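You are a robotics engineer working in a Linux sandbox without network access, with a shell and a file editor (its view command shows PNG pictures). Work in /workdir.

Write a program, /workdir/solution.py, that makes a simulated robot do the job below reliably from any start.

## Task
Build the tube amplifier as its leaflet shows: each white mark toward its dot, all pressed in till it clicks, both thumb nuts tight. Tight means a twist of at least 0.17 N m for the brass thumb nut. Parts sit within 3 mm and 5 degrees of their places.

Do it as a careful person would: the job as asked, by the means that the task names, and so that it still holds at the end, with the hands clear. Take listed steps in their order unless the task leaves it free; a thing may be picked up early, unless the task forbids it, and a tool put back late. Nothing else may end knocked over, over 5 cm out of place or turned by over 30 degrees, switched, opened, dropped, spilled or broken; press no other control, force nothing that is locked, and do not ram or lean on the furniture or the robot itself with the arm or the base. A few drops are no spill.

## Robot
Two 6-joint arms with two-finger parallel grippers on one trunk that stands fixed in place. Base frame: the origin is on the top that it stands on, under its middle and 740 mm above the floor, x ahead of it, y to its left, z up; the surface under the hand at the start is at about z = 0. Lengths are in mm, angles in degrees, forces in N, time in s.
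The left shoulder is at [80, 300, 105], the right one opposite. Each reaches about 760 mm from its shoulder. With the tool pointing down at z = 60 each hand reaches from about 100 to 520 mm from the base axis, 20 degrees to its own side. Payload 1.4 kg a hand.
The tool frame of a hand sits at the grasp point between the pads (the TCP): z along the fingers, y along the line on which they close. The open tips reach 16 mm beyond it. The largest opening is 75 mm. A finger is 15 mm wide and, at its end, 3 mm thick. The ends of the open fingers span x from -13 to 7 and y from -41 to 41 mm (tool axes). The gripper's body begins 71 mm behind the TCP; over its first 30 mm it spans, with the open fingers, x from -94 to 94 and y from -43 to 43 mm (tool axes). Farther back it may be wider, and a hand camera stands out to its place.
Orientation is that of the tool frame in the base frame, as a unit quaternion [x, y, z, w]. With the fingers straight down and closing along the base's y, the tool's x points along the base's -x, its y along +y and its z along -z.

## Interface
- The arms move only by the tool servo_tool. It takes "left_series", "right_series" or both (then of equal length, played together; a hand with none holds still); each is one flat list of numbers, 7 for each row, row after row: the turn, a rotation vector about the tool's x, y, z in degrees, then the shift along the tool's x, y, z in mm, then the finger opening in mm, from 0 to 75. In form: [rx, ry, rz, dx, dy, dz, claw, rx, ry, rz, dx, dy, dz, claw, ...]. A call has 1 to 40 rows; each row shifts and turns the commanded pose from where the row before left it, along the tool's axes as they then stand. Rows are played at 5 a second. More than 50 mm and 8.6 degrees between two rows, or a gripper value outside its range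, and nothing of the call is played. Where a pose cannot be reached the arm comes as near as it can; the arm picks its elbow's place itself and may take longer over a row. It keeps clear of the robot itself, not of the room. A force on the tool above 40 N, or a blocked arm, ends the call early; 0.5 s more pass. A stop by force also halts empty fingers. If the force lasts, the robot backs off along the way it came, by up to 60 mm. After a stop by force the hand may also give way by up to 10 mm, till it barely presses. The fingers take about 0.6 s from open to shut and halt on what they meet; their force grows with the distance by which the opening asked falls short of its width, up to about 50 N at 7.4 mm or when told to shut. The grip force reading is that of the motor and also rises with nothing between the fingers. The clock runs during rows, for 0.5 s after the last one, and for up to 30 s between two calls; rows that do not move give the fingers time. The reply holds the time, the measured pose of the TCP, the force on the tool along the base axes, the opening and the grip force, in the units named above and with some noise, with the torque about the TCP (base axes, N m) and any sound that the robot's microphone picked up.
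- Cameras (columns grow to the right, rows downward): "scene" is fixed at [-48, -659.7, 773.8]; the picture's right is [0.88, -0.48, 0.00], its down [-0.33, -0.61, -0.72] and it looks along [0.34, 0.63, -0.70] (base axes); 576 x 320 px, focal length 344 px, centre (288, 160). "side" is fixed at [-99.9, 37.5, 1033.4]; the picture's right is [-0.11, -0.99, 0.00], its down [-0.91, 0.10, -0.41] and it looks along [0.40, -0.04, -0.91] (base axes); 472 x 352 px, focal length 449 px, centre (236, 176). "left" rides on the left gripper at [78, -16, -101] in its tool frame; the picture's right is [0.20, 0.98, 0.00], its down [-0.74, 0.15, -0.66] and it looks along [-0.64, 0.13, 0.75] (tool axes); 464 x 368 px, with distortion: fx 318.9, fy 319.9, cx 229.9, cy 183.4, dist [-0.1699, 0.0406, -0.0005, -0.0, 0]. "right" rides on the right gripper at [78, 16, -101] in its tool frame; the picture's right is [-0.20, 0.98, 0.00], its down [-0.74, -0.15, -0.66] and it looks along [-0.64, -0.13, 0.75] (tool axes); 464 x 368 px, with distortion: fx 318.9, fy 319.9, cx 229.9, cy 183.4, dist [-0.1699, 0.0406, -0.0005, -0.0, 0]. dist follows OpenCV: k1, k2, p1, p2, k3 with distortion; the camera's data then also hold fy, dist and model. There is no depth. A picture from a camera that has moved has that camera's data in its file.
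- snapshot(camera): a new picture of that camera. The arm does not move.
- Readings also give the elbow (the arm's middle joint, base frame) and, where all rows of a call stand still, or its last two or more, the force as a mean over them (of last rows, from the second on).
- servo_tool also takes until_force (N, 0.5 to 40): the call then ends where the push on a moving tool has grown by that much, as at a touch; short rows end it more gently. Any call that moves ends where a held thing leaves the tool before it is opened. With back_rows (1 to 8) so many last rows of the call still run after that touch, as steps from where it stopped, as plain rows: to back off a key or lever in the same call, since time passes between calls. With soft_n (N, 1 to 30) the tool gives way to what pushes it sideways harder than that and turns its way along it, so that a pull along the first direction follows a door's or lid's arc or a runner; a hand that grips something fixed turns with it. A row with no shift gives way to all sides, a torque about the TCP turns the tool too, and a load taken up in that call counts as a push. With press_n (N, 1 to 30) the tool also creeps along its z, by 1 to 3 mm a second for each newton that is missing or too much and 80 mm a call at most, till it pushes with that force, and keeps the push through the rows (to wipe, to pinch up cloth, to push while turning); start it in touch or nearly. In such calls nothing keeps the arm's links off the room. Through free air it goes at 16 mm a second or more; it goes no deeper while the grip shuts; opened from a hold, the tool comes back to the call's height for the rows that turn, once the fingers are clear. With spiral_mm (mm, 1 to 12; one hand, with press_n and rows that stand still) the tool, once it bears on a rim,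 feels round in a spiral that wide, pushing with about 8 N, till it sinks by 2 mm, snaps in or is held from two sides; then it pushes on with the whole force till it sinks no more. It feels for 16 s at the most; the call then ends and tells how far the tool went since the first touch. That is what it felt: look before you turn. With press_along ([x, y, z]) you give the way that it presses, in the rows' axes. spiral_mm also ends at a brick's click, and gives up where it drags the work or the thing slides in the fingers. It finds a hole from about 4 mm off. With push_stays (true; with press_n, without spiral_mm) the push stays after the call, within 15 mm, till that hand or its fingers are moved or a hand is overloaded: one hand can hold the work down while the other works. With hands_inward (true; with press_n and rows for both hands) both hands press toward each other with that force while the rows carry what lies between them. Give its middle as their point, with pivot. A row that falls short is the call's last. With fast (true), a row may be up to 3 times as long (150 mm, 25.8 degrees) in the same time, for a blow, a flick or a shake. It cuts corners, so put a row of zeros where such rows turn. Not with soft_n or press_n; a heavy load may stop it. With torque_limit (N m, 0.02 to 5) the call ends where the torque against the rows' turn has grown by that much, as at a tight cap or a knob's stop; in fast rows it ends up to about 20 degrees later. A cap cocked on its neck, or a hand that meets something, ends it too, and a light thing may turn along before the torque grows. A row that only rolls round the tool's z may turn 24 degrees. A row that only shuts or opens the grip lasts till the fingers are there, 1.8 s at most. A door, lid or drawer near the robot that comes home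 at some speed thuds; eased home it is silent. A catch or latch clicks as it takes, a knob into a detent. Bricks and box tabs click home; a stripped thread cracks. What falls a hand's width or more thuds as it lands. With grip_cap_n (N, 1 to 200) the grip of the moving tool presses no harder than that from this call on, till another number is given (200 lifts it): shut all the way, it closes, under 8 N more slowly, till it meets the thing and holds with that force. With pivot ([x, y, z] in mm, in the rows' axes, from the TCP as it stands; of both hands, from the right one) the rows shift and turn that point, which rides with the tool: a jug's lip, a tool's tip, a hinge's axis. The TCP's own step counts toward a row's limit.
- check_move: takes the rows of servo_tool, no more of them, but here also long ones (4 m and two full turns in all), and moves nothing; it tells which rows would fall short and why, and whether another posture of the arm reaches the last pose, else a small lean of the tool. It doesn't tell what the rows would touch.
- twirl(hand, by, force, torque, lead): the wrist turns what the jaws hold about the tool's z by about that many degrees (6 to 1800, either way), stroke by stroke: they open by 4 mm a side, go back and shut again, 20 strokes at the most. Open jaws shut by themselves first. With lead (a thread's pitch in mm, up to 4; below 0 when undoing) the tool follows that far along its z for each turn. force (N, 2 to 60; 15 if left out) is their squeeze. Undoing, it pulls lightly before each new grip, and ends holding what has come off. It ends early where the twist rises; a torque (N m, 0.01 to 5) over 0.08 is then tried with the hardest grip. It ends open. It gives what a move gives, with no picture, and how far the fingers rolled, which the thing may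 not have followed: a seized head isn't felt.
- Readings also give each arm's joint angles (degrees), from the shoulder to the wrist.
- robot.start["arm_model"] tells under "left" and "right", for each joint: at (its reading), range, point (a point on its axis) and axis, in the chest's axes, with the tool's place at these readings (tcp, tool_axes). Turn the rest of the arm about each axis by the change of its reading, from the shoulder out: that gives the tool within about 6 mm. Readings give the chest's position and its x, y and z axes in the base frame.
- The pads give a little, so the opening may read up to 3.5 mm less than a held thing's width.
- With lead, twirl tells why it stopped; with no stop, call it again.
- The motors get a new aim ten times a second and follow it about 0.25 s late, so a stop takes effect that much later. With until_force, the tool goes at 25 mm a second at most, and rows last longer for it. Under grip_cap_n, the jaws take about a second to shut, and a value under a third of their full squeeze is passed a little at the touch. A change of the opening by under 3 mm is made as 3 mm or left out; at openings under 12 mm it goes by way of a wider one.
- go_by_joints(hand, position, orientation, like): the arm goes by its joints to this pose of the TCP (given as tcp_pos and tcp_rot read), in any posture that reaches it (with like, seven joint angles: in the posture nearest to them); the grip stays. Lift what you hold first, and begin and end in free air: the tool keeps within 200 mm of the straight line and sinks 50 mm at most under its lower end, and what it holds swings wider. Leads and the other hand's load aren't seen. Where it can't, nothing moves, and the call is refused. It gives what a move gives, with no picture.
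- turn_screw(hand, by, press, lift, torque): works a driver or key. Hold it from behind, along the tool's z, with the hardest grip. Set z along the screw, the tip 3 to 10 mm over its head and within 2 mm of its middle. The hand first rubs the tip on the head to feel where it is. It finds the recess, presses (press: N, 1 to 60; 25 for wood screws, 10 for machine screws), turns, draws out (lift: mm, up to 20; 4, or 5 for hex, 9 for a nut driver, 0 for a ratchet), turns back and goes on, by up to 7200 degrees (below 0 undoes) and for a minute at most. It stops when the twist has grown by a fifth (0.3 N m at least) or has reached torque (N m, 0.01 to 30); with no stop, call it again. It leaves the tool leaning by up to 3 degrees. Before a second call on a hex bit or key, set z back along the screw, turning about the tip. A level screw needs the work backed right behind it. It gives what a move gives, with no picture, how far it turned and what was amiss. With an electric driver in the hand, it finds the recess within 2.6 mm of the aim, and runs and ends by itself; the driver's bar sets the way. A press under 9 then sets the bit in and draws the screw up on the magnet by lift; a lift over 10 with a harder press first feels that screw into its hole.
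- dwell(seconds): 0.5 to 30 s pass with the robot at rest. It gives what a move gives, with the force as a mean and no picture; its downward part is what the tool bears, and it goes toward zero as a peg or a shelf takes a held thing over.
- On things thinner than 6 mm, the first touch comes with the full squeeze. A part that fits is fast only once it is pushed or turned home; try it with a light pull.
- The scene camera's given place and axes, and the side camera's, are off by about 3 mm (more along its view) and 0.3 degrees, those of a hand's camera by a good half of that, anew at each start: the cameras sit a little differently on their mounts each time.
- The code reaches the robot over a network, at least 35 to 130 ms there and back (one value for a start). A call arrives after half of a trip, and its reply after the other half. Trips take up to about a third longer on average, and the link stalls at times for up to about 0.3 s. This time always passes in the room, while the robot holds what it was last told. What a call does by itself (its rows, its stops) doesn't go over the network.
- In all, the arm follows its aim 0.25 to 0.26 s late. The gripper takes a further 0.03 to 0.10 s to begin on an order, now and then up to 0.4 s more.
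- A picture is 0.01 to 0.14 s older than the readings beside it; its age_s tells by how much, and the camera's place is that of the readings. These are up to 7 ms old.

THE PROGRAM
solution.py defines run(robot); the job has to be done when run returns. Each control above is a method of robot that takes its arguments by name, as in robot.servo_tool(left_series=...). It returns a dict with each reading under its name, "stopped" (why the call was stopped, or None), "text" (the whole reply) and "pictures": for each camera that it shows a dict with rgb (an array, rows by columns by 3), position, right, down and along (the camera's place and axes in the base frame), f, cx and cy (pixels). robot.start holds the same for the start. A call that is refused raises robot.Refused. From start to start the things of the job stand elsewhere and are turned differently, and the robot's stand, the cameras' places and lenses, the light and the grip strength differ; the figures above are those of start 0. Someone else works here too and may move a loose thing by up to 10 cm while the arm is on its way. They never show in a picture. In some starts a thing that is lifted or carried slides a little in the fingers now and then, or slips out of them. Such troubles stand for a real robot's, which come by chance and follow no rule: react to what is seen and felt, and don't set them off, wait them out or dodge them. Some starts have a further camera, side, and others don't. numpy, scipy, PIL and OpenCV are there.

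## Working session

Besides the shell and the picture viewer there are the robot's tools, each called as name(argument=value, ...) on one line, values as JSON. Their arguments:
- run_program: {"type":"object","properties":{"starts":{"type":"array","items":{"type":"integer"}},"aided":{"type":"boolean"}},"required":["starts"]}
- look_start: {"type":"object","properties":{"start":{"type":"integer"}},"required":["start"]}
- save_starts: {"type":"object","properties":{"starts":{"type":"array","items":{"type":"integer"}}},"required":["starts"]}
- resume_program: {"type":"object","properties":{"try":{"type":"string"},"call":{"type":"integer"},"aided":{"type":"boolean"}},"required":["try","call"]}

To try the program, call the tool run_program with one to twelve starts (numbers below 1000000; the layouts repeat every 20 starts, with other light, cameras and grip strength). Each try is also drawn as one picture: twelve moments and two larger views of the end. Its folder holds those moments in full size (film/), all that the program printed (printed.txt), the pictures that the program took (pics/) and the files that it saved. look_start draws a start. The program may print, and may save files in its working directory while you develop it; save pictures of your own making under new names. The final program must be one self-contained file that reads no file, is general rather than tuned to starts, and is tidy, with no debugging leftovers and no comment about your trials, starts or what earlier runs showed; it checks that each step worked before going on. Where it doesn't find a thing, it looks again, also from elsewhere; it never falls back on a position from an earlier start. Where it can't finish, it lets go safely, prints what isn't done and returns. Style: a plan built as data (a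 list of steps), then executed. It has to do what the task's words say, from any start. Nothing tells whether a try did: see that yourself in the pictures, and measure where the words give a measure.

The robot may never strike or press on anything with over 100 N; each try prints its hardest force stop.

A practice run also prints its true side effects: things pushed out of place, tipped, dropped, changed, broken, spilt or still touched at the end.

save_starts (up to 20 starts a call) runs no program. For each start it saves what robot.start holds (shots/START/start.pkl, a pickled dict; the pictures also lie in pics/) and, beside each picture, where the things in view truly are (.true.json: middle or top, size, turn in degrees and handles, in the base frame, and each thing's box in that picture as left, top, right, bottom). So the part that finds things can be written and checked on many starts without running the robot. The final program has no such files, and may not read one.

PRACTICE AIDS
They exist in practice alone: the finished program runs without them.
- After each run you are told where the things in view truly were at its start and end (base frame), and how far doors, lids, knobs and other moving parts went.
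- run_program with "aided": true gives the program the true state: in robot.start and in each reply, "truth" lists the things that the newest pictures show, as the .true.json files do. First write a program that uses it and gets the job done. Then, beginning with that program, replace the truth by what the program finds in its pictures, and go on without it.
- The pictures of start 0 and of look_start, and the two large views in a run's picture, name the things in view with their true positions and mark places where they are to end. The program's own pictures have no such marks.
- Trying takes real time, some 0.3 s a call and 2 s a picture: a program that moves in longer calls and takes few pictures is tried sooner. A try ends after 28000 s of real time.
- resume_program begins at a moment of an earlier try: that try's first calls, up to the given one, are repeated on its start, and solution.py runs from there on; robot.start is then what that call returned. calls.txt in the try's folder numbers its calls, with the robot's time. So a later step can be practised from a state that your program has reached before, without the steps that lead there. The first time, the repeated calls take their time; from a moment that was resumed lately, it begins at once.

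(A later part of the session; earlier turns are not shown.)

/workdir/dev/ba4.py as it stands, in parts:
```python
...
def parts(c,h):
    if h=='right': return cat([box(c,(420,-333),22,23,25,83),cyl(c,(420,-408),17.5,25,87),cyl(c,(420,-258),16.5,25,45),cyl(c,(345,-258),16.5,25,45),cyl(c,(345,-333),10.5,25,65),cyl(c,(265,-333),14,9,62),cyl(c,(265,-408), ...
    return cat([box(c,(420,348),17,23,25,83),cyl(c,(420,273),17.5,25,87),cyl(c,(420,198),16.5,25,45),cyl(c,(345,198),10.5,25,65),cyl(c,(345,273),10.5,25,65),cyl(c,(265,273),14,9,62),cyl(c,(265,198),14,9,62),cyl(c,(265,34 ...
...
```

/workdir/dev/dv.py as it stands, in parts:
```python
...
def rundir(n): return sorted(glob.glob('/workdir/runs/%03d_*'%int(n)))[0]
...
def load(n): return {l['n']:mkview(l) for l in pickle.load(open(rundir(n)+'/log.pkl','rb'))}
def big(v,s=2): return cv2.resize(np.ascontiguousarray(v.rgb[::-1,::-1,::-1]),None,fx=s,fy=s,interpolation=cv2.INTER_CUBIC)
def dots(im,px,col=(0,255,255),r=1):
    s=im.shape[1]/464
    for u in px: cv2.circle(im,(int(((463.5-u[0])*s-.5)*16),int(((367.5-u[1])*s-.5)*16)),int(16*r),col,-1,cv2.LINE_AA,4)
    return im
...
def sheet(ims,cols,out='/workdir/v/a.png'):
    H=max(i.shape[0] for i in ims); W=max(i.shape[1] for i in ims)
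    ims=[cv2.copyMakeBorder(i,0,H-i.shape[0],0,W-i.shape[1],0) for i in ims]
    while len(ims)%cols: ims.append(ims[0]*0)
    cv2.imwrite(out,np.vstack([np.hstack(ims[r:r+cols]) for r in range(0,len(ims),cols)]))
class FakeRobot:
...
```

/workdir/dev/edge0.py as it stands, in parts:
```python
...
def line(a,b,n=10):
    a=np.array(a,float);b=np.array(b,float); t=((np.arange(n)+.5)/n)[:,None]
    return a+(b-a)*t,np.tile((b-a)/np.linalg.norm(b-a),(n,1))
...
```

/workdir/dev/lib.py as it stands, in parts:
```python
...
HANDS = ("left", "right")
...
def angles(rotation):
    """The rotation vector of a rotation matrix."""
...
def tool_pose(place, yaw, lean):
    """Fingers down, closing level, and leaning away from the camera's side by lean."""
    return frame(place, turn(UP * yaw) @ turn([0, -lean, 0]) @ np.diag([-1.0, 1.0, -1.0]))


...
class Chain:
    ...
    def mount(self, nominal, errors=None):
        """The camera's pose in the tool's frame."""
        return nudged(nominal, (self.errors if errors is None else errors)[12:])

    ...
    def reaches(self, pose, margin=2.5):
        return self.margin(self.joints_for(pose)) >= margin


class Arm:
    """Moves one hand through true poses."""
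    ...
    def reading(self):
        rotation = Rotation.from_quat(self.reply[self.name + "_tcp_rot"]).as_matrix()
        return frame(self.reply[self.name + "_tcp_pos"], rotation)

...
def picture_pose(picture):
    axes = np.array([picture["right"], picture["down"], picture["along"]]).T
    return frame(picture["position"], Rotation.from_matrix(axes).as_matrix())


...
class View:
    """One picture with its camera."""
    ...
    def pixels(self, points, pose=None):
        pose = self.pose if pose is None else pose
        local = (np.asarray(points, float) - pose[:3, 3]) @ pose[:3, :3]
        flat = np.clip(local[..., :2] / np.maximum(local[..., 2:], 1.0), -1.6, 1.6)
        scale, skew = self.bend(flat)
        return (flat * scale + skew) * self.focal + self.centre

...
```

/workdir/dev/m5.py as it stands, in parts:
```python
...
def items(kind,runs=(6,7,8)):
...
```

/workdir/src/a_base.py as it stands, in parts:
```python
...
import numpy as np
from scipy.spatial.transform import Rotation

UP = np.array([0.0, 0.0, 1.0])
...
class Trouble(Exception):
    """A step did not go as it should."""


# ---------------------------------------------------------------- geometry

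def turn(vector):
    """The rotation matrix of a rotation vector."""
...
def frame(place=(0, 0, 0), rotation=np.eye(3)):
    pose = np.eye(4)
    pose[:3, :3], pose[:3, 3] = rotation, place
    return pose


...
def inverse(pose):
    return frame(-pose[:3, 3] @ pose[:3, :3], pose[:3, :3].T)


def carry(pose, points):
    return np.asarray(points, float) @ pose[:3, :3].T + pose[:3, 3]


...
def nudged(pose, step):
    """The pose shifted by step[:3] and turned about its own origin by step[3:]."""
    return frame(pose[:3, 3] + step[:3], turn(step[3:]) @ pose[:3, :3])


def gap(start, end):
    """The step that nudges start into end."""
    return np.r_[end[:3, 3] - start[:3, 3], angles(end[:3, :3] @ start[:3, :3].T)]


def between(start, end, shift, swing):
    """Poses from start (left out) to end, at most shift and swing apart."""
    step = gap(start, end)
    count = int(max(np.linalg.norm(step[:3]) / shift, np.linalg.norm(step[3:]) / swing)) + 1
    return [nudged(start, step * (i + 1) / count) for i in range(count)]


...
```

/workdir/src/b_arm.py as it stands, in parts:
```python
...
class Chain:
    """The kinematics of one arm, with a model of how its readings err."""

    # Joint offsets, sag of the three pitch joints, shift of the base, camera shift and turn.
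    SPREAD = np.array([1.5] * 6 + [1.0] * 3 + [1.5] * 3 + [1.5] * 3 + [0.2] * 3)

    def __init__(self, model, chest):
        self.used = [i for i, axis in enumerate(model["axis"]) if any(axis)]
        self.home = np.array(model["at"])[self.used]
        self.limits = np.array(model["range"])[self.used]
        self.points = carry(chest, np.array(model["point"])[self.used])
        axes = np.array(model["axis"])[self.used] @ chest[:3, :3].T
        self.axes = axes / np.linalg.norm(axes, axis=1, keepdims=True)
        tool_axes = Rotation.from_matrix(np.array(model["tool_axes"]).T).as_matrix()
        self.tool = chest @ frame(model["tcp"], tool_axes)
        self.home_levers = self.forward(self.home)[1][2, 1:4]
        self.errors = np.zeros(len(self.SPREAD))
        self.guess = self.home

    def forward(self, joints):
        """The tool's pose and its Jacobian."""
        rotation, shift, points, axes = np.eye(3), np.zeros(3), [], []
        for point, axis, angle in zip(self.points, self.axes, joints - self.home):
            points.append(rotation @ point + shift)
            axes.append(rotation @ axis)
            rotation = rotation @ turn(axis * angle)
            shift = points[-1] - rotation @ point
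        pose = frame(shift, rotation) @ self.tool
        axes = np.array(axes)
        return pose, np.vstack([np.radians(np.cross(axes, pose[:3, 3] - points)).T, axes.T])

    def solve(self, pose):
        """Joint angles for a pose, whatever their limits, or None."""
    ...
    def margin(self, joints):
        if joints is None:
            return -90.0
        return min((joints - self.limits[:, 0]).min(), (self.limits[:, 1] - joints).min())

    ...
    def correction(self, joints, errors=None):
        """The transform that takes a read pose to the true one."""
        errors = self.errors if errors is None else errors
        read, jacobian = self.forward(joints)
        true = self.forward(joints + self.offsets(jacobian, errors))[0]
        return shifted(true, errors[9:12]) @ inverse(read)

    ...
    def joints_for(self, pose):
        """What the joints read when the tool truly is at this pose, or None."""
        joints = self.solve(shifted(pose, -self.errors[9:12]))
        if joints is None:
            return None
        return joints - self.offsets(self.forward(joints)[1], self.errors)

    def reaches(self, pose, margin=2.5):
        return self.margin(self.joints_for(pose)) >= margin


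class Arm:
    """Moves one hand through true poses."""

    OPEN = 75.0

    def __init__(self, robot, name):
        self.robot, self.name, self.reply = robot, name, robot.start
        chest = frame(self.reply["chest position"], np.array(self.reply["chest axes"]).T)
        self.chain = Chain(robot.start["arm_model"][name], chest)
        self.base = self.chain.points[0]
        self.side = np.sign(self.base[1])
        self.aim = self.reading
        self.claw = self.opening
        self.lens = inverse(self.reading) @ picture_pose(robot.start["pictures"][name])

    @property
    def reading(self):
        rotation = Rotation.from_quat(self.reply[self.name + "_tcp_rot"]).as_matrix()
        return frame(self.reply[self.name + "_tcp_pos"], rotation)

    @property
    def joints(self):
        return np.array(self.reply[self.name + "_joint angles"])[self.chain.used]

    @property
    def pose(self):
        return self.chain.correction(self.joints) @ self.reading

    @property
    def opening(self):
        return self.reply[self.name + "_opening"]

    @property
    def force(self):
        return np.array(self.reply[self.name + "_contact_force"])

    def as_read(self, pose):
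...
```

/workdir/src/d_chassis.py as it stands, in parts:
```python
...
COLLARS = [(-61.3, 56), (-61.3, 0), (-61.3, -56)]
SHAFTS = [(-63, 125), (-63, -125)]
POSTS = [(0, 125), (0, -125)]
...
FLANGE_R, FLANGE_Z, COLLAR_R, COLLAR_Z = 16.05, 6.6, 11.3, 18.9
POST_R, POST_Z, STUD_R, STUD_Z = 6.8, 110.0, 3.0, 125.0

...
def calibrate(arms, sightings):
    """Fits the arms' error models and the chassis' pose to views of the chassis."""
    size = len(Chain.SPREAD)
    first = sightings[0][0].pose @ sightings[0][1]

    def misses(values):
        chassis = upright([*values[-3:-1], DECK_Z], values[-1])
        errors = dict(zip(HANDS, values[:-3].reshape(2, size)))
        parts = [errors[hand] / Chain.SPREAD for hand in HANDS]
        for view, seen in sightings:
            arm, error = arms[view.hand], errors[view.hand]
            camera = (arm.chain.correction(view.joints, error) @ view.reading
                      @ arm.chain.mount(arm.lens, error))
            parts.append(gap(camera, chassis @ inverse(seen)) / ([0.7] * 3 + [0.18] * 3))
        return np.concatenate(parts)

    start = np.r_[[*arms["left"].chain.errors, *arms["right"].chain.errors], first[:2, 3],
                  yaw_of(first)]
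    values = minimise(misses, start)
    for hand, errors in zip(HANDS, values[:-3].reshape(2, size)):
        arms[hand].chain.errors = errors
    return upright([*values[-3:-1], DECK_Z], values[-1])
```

View /workdir/v/a.png

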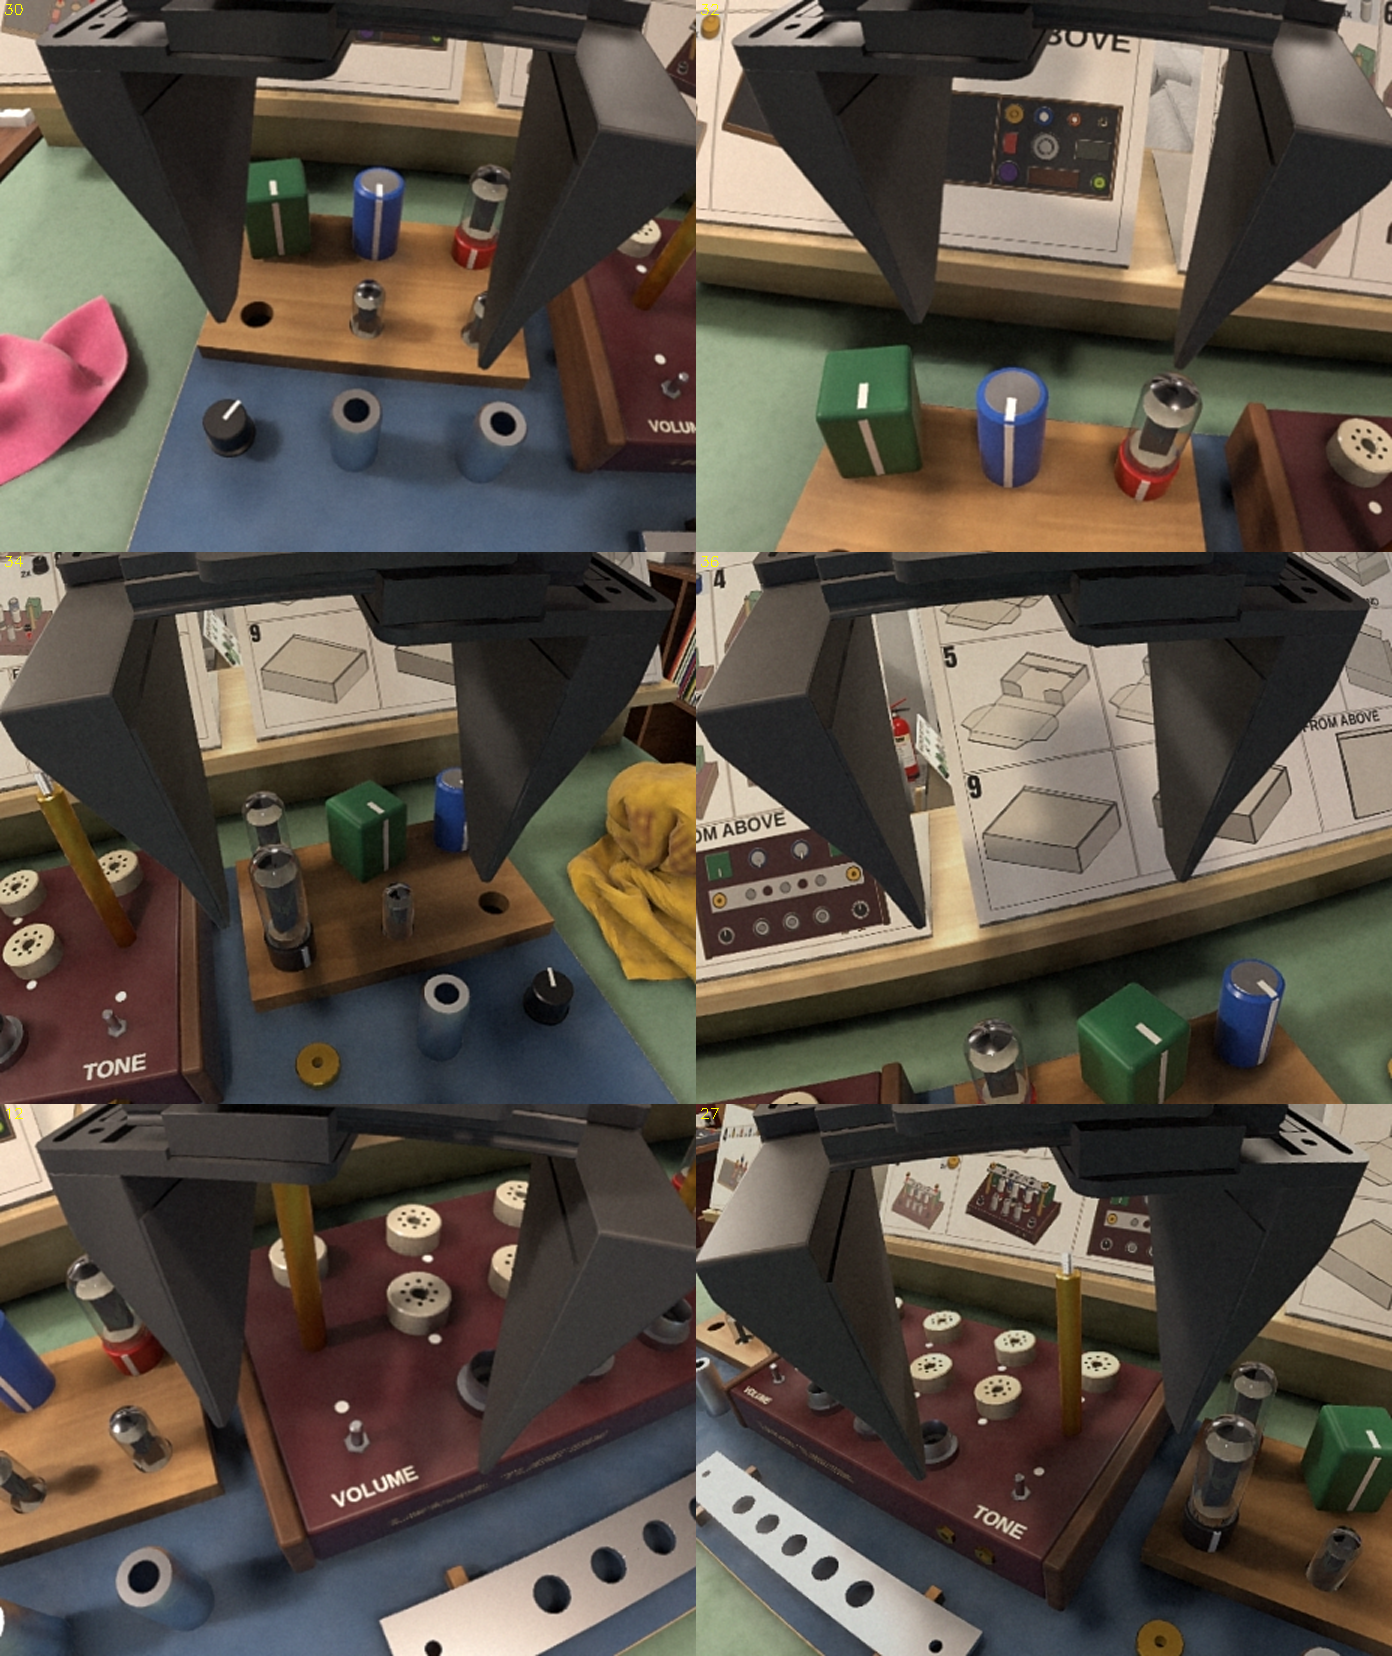

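```bash
cd /workdir/dev; cat > t1.py <<'E'
from dv import *
R=FakeRobot(0); a=Arm(R,'right'); l=Arm(R,'left'); print(a.chain.limits.T, a.chain.points, a.chain.axes, a.chain.home, a.lens, sep='\n')
t=time.time()
for i in range(200): a.chain.reaches(tool_pose([300,-300+i,120],0,15))
print((time.time()-t)/200)
for name,arm,p in [('left->nut',l,(265,-258,25)),('right->nut2',a,(205,-258,25)),('right post',a,(357,-155,200)),('right at left post',a,(357,95,200)),('left post',l,(357,95,200))]:
    print(name)
    for lean in range(-30,55,5):
        print('%4d'%lean,''.join('#' if arm.chain.reaches(tool_pose(p,y,lean)) else '.' for y in range(-180,180,10)))
E
python3 t1.py; grep -h -m3 "out of reach" /workdir/runs/008_start3/io.txt | cut -c100-400; sed -n 1,12p /workdir/runs/008_start3/calls.txt | cut -c1-200
```

```text
[[-148.  -88.    2.  -88.    2. -118.]
 [ 173.  118.  175.   88.  178.  118.]]
[[  60.  -299.8   64.1]
 [  80.  -299.6  105. ]
 [ 198.4 -298.8  341. ]
 [ 449.5 -297.1  365. ]
 [ 486.4 -296.8  289.7]
 [ 445.7 -296.9  255.8]]
[[ 0.    0.    1.  ]
 [-0.01  1.    0.  ]
 [-0.01  1.    0.  ]
 [-0.01  1.    0.  ]
 [-1.   -0.01  0.03]
 [-0.03  0.01 -1.  ]]
[ 0.4  26.64 71.66 83.68 89.59  0.39]
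[[  -0.2    -0.74   -0.64   75.82]
 [   0.98   -0.15   -0.13   16.03]
 [   0.     -0.66    0.75 -102.16]
 [   0.      0.      0.      1.  ]]
0.0004115116596221924
left->nut
 -30 ....................................
 -25 ....................................
 -20 ....................................
 -15 ....................................
 -10 ....................................
  -5 ....................................
   0 ....................................
   5 ....................................
  10 ....................................
  15 ....................................
  20 ....................................
  25 ....................................
  30 ..........###.......................
  35 ........#######.....................
  40 .......#########....................
  45 ......###########...................
  50 ......###########...................
right->nut2
 -30 ....################################
 -25 .................###################
 -20 .................##################.
 -15 .................##################.
 -10 ................##################..
  -5 ...............###################..
   0 ...............##################...
   5 ..............###################...
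  10 ..............##################....
  15 .............###################....
  20 .............##################.....
  25 ............##################......
  30 ............##################......
  35 ...........##################.......
  40 ............################........
  45 .............###############........
  50 .............##############.........
right post
 -30 ........##..........................
 -25 ........##..........................
 -20 ........##..........................
 -15 ........#...........................
 -10 ....................................
  -5 ....................................
   0 ....................................
   5 ....................................
  10 ....................................
  15 ................##########..........
  20 ...............############.........
  25 ...............#############........
  30 ..............##############........
  35 ..............##############........
  40 ..............##############........
  45 ..............##############........
  50 ..............##############........
right at left post
 -30 ....................................
 -25 ....................................
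 -20 ....................................
 -15 ....................................
 -10 ....................................
  -5 ....................................
   0 ....................................
   5 ....................................
  10 ....................................
  15 ....................................
  20 ....................................
  25 ....................................
  30 .....................#####..........
  35 ....................########........
  40 ...................##########.......
  45 ..................############......
  50 ..................############......
left post
 -30 ..##................................
 -25 ..##................................
 -20 ..##................................
 -15 ..#.................................
 -10 ....................................
  -5 ....................................
   0 ....................................
   5 ....................................
  10 ....................................
  15 ...........########.................
  20 ..........###########...............
  25 .........############...............
  30 ........##############..............
  35 ........##############..............
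  40 ........##############..............
  45 ........##############..............
  50 ........##############..............
.1 left hand out of reach, approached as far as the arm can: row 12 (row 12: joint 4 at its end (1 is at the shoulder); short by 3.0 mm and 3.0 degrees)
1 right hand out of reach, approached as far as the arm can: row 2 (row 2: joint 4 at its end (1 is at the shoulder); short by 7.0 mm and 1.0 degrees)
1 2.6 s servo_tool
2 5.0 s servo_tool
3 8.5 s servo_tool
4 8.6 s snapshot
5 10.3 s servo_tool
6 10.4 s snapshot
7 13.1 s servo_tool
8 13.2 s snapshot
9 16.3 s servo_tool
10 16.4 s snapshot
11 19.0 s servo_tool
12 19.2 s snapshot
```

```bash
cd /workdir/dev; cat > t1.py <<'E'
from dv import *
L0=None; A=[]
for s in range(20):
    R=FakeRobot(s); o=[]
    for h in HANDS:
        a=Arm(R,h); p=R.start['pictures'][h]; o+=[a.lens[:3,3],angles(a.lens[:3,:3]),[p['f'],p['cx'],p['cy'],p['dist'][0]]]
    A.append(np.concatenate(o))
    if s<8: print(s,A[-1])
print(np.mean(A,0)); print(np.std(A,0))
for run in (6,7,8):
    V=load(run); print(run,[ (h,next(v for v in V.values() if v.hand==h).mount[:3,3], [v for v in V.values() if v.hand==h][-1].mount[:3,3]) for h in HANDS])
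E
python3 t1.py
```

```text
0 [  77.58  -15.81 -101.03  -34.37  -27.89   74.57  318.9   229.9   183.4    -0.17   75.82   16.03 -102.16  -29.49  -36.22   96.68  318.9   229.9   183.4    -0.17]
1 [  77.77  -16.46 -100.76  -34.45  -27.94   74.66  318.9   229.9   183.4    -0.17   79.33   16.26 -101.72  -29.44  -36.26   96.77  318.9   229.9   183.4    -0.17]
2 [  77.27  -16.26 -101.13  -34.38  -27.98   74.73  318.9   229.9   183.4    -0.17   79.01   14.01 -101.92  -29.6   -36.3    96.86  318.9   229.9   183.4    -0.17]
3 [  77.4   -16.5  -100.82  -34.36  -28.14   74.67  318.9   229.9   183.4    -0.17   79.99   16.28 -102.14  -29.65  -36.28   96.81  318.9   229.9   183.4    -0.17]
4 [  77.61  -15.96 -101.07  -34.43  -28.15   74.62  318.9   229.9   183.4    -0.17   78.17   14.71 -101.86  -29.66  -36.25   96.75  318.9   229.9   183.4    -0.17]
5 [  77.93  -15.71 -100.87  -34.38  -27.99   74.69  318.9   229.9   183.4    -0.17   75.89   14.93 -102.2   -29.35  -36.33   96.81  318.9   229.9   183.4    -0.17]
6 [  77.56  -16.26 -100.84  -34.41  -28.1    74.71  318.9   229.9   183.4    -0.17   78.86   15.45 -101.79  -29.49  -36.32   96.86  318.9   229.9   183.4    -0.17]
7 [  77.57  -16.66 -101.12  -34.39  -27.89   74.82  318.9   229.9   183.4    -0.17   79.47   15.67 -101.74  -29.49  -36.21   96.87  318.9   229.9   183.4    -0.17]
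[  77.71  -16.16 -100.98  -34.37  -27.96   74.68  318.9   229.9   183.4    -0.17   77.71   16.18 -101.95  -29.49  -36.24   96.8   318.9   229.9   183.4    -0.17]
[0.29 0.26 0.16 0.06 0.1  0.07 0.   0.   0.   0.   1.42 1.19 0.18 0.1  0.06 0.06 0.   0.   0.   0.  ]
6 [('left', array([  77.26,  -16.26, -100.93]), array([  76.71,  -15.57, -101.61])), ('right', array([  78.57,   14.43, -102.16]), array([  77.85,   14.66, -102.47]))]
7 [('left', array([  77.26,  -16.26, -100.93]), array([  76.49,  -15.57, -101.53])), ('right', array([  78.57,   14.43, -102.16]), array([  77.84,   14.49, -102.34]))]
8 [('left', array([  77.4 ,  -16.5 , -100.82]), array([  77.59,  -16.9 , -101.25])), ('right', array([  79.99,   16.28, -102.14]), array([  80.2 ,   17.11, -102.61]))]
```

```bash
cd /workdir/dev; cat > t1.py <<'E'
from dv import *
import re
for run in (7,8):
    V=load(run); io={}
    for l in open(rundir(run)+'/io.txt'):
        m=re.match(r'(\d+) \S+ servo (\w+) .*?\} (\[.*?\]) F',l)
        if m: io[int(m[1])]=(m[2],np.array(eval(m[3])))
    for h in HANDS:
        D=np.array([(io[n-1][1]-v.reading[:3,3])@v.reading[:3,:3] for n,v in V.items() if v.hand==h and n-1 in io and io[n-1][0]==h])
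        print(run,h,len(D),D.mean(0),D.std(0))
E
python3 t1.py; cat /workdir/start0/pics/000_right.json; python3 -c "
import pickle;s=pickle.load(open('/workdir/shots/3/start.pkl','rb'));print(s['text'][:1500]);print({k:v for k,v in s['pictures']['right'].items() if k!='rgb'})"
```

```text
7 left 6 [-0.02 -0.34  0.09] [0.11 0.32 0.19]
7 right 69 [0.41 0.01 0.29] [0.38 0.33 0.22]
8 left 20 [-0.29 -0.18  0.17] [0.38 0.19 0.17]
8 right 22 [ 0.9  -0.18  0.6 ] [0.47 1.07 0.27]
{"position": [324.8, -281.2, 231.0], "right": [0.2006, 0.9797, 0.0001], "down": [0.7609, -0.1558, 0.6298], "along": [0.6171, -0.1262, -0.7767], "f": 318.9, "cx": 229.9, "cy": 183.4, "fy": 319.9, "dist": [-0.1699, 0.0406, -0.0005, -0.0, 0], "model": "radial", "age_s": 0.037}t: 0.0
left_tcp_pos: [398.4, 293.9, 115.2]
left_tcp_rot: [0.0, 1.0, -0.01, 0.011]
left_contact_force: [0.4, 0.2, -1.1]
left_wrist_torque: [0.0, -0.01, 0.01]
left_opening: 74.9
left_finger_force: 0.0
left_joint angles: [0.4, 23.4, 0.0, 78.3, 77.0, 88.8, 0.4]
left_elbow: [185.0, 299.0, 347.1]
right_tcp_pos: [398.0, -295.8, 119.2]
right_tcp_rot: [-0.001, 1.0, 0.003, -0.017]
right_contact_force: [-0.2, 0.3, -0.6]
right_wrist_torque: [-0.04, 0.0, -0.05]
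right_opening: 74.9
right_finger_force: 0.1
right_joint angles: [0.4, 26.6, 0.0, 73.3, 82.0, 89.5, 0.3]
right_elbow: [198.0, -299.0, 341.1]
chest position: [0.0, 0.0, 105.0]
chest axes: [[1.0, 0.0, 0.0], [0.0, 1.0, 0.0], [0.0, 0.0, 1.0]]
{'position': array([ 321.5, -280.3,  224.1]), 'right': array([2.007e-01, 9.796e-01, 4.000e-04]), 'down': array([ 0.7594, -0.1558,  0.6317]), 'along': array([ 0.6188, -0.1265, -0.7753]), 'f': 318.9, 'cx': 229.9, 'cy': 183.4, 'fy': 319.9, 'dist': array([-0.1699,  0.0406, -0.0005, -0.    ,  0.    ]), 'model': 'radial', 'age_s': 0.053}
```

```bash
cd /workdir; cp -r src dev/src_v1; python3 - <<'E'
s=open('src/b_arm.py').read()
head=s[:s.index('class Arm:')]
head=head.replace('''    def __init__(self, model, chest):''','''    STIFFNESS = np.array([85.0, 85.0, 85.0, 11.0, 11.0, 11.0])

    def __init__(self, model, chest):''').replace('''[0.2] * 3)

    STIFFNESS''','''[0.2] * 3)
    # The joints' springs in N m per radian.
    STIFFNESS''')
head=head.replace('''        axes = np.array(axes)
        return pose, np''','''        axes, self.pivots = np.array(axes), np.array(points)
        return pose, np''')
head=head[:head.index('    def reaches(')]+'''    def reaches(self, pose, margin=2.5):
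        """Whether the joints allow the pose, and the hand stays off its own upper arm."""
        if self.margin(self.joints_for(pose)) < margin:
            return False
        upper_arm = np.linspace(self.pivots[1] - 100 * UP, self.pivots[1], 4)
        upper_arm = np.vstack([upper_arm, np.linspace(self.pivots[1], self.pivots[2], 10)])
        hand = carry(pose, [(78, 0, -101), (0, 0, 0)])
        return np.linalg.norm(upper_arm[:, None] - hand, axis=2).min() > 80

    def give(self, pose, lever, force):
        """How far the joints' springs are wound by a force at a lever from the TCP."""
        joints = self.solve(pose)
        if joints is None:
            raise Trouble("a pose is out of reach")
        jacobian = self.forward(joints)[1]
        torque = np.degrees(jacobian[:3]).T @ force + jacobian[3:].T @ np.cross(lever, force)
        return joints, np.degrees(torque / 1000 / self.STIFFNESS)

    def loaded(self, aim, lever, force):
        """The aim that makes the hand, resting at aim, push with just this force."""
        joints, wound = self.give(aim, lever, force)
        return self.forward(joints + wound)[0] @ inverse(self.forward(joints)[0]) @ aim


class Link:
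    """The robot, its newest reply and what it has heard."""

    def __init__(self, robot):
        self.robot, self.reply, self.sounds = robot, robot.start, []

    def play(self, aims, rest=0, **options):
        """Sends the commanded poses of one or both arms as rows."""
        count = max(map(len, aims.values())) + rest
        for first in range(0, count, 40):
            series = {}
            for arm, poses in aims.items():
                rows = series[arm.name + "_series"] = []
                for index in range(first, min(first + 40, count)):
                    aim = poses[index] if index < len(poses) else arm.aim
                    step, arm.aim = inverse(arm.aim) @ aim, aim
                    rows += np.round([*angles(step[:3, :3]), *step[:3, 3], arm.claw], 4).tolist()
            try:
                self.reply = self.robot.servo_tool(**series, **options)
                lines = self.reply["text"].splitlines()
                self.sounds += [line for line in lines if line.startswith("heard")]
                stopped = self.reply["stopped"] or next(
                    (line for line in lines if "out of reach" in line), None)
            except self.robot.Refused as refusal:
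                stopped = str(refusal)
            if stopped:
                for arm in aims:
                    arm.aim = arm.reading
                raise Stopped(stopped)

    def heard(self, sound):
        return any(sound in line for line in self.sounds)


class Arm:
    """Moves one hand through true poses."""

    OPEN = 75.0

    def __init__(self, link, name):
        self.link, self.name, start = link, name, link.robot.start
        chest = frame(start["chest position"], np.array(start["chest axes"]).T)
        self.chain = Chain(start["arm_model"][name], chest)
        self.base = self.chain.points[0]
        self.side = np.sign(self.base[1])
        self.aim = self.reading
        self.claw = self.opening
        self.lens = inverse(self.reading) @ picture_pose(start["pictures"][name])
        self.part = self.hold = None

    def read(self, quantity):
        return np.array(self.link.reply["%s_%s" % (self.name, quantity)], float)

    @property
    def reading(self):
        return frame(self.read("tcp_pos"), Rotation.from_quat(self.read("tcp_rot")).as_matrix())

    @property
    def joints(self):
        return self.read("joint angles")[self.chain.used]

    @property
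    def pose(self):
        return self.chain.correction(self.joints) @ self.reading

    @property
    def opening(self):
        return float(self.read("opening"))

    def as_read(self, pose):
        joints = self.chain.joints_for(pose)
        if joints is None:
            raise Trouble("a pose is out of the %s arm's reach" % self.name)
        return inverse(self.chain.correction(joints)) @ pose

    def play(self, aims, rest=0, **options):
        self.link.play({self: aims}, rest, **options)

    def aims_through(self, poses, step=20.0, swing=6.0):
        aims = [self.aim]
        for pose in poses:
            aims += between(aims[-1], self.as_read(pose), step, swing)
        return aims[1:]

    def move(self, *poses, step=20.0, rest=0):
        """Goes through true poses in straight lines."""
        self.play(self.aims_through(poses, step), rest)

    def nudge(self, change, step=20.0, rest=0):
        """Shifts and turns the commanded pose."""
        change = np.r_[change, np.zeros(6 - len(change))]
        self.play(between(self.aim, nudged(self.aim, change), step, 6.0), rest)

    def settle(self, pose, within=0.8, tries=5):
        """Works against the joints' friction till the hand is at the pose."""
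        for _ in range(tries):
            miss = gap(self.pose, pose)
            if np.linalg.norm(miss[:3]) < within and np.linalg.norm(miss[3:]) < 0.8:
                break
            self.nudge(miss * [0.8, 0.8, 0.6, 0.6, 0.6, 0.6])

    def fingers(self, opening, rest=2, **options):
        self.claw = float(np.clip(opening, 0.0, self.OPEN))
        self.play([], rest, **options)

    def look(self):
        """A picture of the hand's camera, placed by the calibrated readings."""
        picture = self.link.robot.snapshot(camera=self.name)["pictures"][self.name]
        view = View(picture)
        view.hand, view.joints, view.opening = self.name, self.joints, self.opening
        view.reading = picture_pose(picture) @ inverse(self.lens)
        self.place(view)
        return view

    def place(self, view, errors=None):
        view.mount = self.chain.mount(self.lens, errors)
        view.pose = self.chain.correction(view.joints, errors) @ view.reading @ view.mount


'''
open('src/b_arm.py','w').write(head)
s=open('src/a_base.py').read()
s=s.replace('''    """A step did not go as it should."""
''','''    """A step did not go as it should."""


class Stopped(Trouble):
    """A move ended early."""
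''').replace("from scipy.spatial.transform","from scipy.sparse.csgraph import dijkstra\nfrom scipy.spatial.transform")
open('src/a_base.py','w').write(s)
s=open('src/d_chassis.py').read()
s=s.replace("SHAFTS = [(-63, 125), (-63, -125)]","SHAFTS = [(-63.3, 125), (-63.3, -125)]").replace("POST_R, POST_Z, STUD_R, STUD_Z = 6.8, 110.0, 3.0, 125.0","SHAFT_R, SHAFT_Z = 2.8, 15.3\nPOST_R, POST_Z, STUD_R, STUD_Z = 6.9, 114.0, 3.0, 126.0")
s=s.replace('''            arm, error = arms[view.hand], errors[view.hand]
            camera = (arm.chain.correction(view.joints, error) @ view.reading
                      @ arm.chain.mount(arm.lens, error))
            parts.append(gap(camera, chassis @ inverse(seen)) / ([0.7] * 3 + [0.18] * 3))''','''            arms[view.hand].place(view, errors[view.hand])
            parts.append(gap(view.pose, chassis @ inverse(seen)) / ([0.7] * 3 + [0.18] * 3))''')
s=s.replace('''        arms[hand].chain.errors = errors
''','''        arms[hand].chain.errors = errors
    for view, _ in sightings:
        arms[view.hand].place(view)
''')
open('src/d_chassis.py','w').write(s)
E
grep -h "heard" runs/007_start8/io.txt | head -3 | cut -c1-260; grep -h "stopped" runs/0*/io.txt | head -5 | cut -c100-400
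cd dev; cat > t1.py <<'E'
from dv import *
V=load(8); C=pickle.load(open(rundir(8)+'/cal.pkl','rb'))[0]
for n in (32,36):
    v=V[n]; im=big(v,1.5)
    for x,z,col in ((165,9,(0,255,255)),(200,0,(255,0,255)),(200,40,(255,255,0)),(200,80,(0,0,255))):
        dots(im,v.pixels(carry(C,[(x,y,z-61) for y in range(-500,500,10)])),col)
    V[n]=im
v=V[8]; im=big(v,1.5); dots(im,v.pixels(carry(C,[(x,y,0) for x in(-96,91.5) for y in range(-172,173,8)]+[(x,y,z) for x in range(-96,92,8) for y,z in((-172,4),(172,4),(-160,4),(160,4))])))
v=V[27]; im2=big(v,1.5); dots(im2,v.pixels(carry(C,[(x,y,0) for x in(-96,91.5) for y in range(-172,173,8)]+[(x,y,z) for x in range(-96,92,8) for y,z in((-172,4),(172,4),(-160,4),(160,4))])))
sheet([V[32],V[36],im,im2],2)
E
python3 t1.py
```

```text
140 181.6 servo right 10 {'press_n': 25, 'press_along': [0.3, -0.05, 0.95], 'spiral_mm': 4} [354.8, -88.0, 128.7] F [5.0, 5.7, 5.7] M [-0.99, 0.54, -0.14] g 28.5 51.6 the right tool went since the first touch: [-0.3, 3.2, -14.5] heard: snap stopped in row 10 (
174 218.7 servo right 10 {'press_n': 25, 'press_along': [0.34, -0.05, 0.94], 'spiral_mm': 4} [353.6, -22.5, 139.0] F [3.3, 6.8, 4.4] M [-1.43, 0.54, -0.29] g 28.8 51.9 the right tool went since the first touch: [-0.7, 1.0, -2.5] heard: snap stopped in row 10 (
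213 260.1 servo right 10 {'press_n': 25, 'press_along': [0.19, -0.06, 0.98], 'spiral_mm': 4} [290.2, -77.8, 104.2] F [3.0, 5.4, 2.6] M [-0.33, 0.11, -0.03] g 19.3 52.7 the right tool went since the first touch: [-0.2, 0.6, -1.2] heard: snap stopped in row 10 (
, 0.0] g 45.8 52.1 stopped in row 3 (right hand): the force on the tool changed by as much as was asked; the commanded pose now lies on the row's line, as far along as the tool got
, 0.02] g 33.8 51.8 stopped in row 10 (right hand): the force on the tool changed by as much as was asked; the commanded pose now lies on the row's line, as far along as the tool got
 -65.5, 129.7] F [0.0, 1.2, -1.4] M [-0.11, 0.06, -0.01] g 33.8 52.1 the right tool went since the first touch: [0.0, -0.3, -7.6] stopped in row 10 (right hand): it sank and bears again, or is held from two sides; the commanded pose is now the measured one
09, -0.05] g 28.8 51.8 stopped in row 6 (right hand): the force on the tool changed by as much as was asked; the commanded pose now lies on the row's line, as far along as the tool got
 -88.0, 128.7] F [5.0, 5.7, 5.7] M [-0.99, 0.54, -0.14] g 28.5 51.6 the right tool went since the first touch: [-0.3, 3.2, -14.5] heard: snap stopped in row 10 (right hand): it sank and bears again, or is held from two sides; the commanded pose is now the measured one
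```

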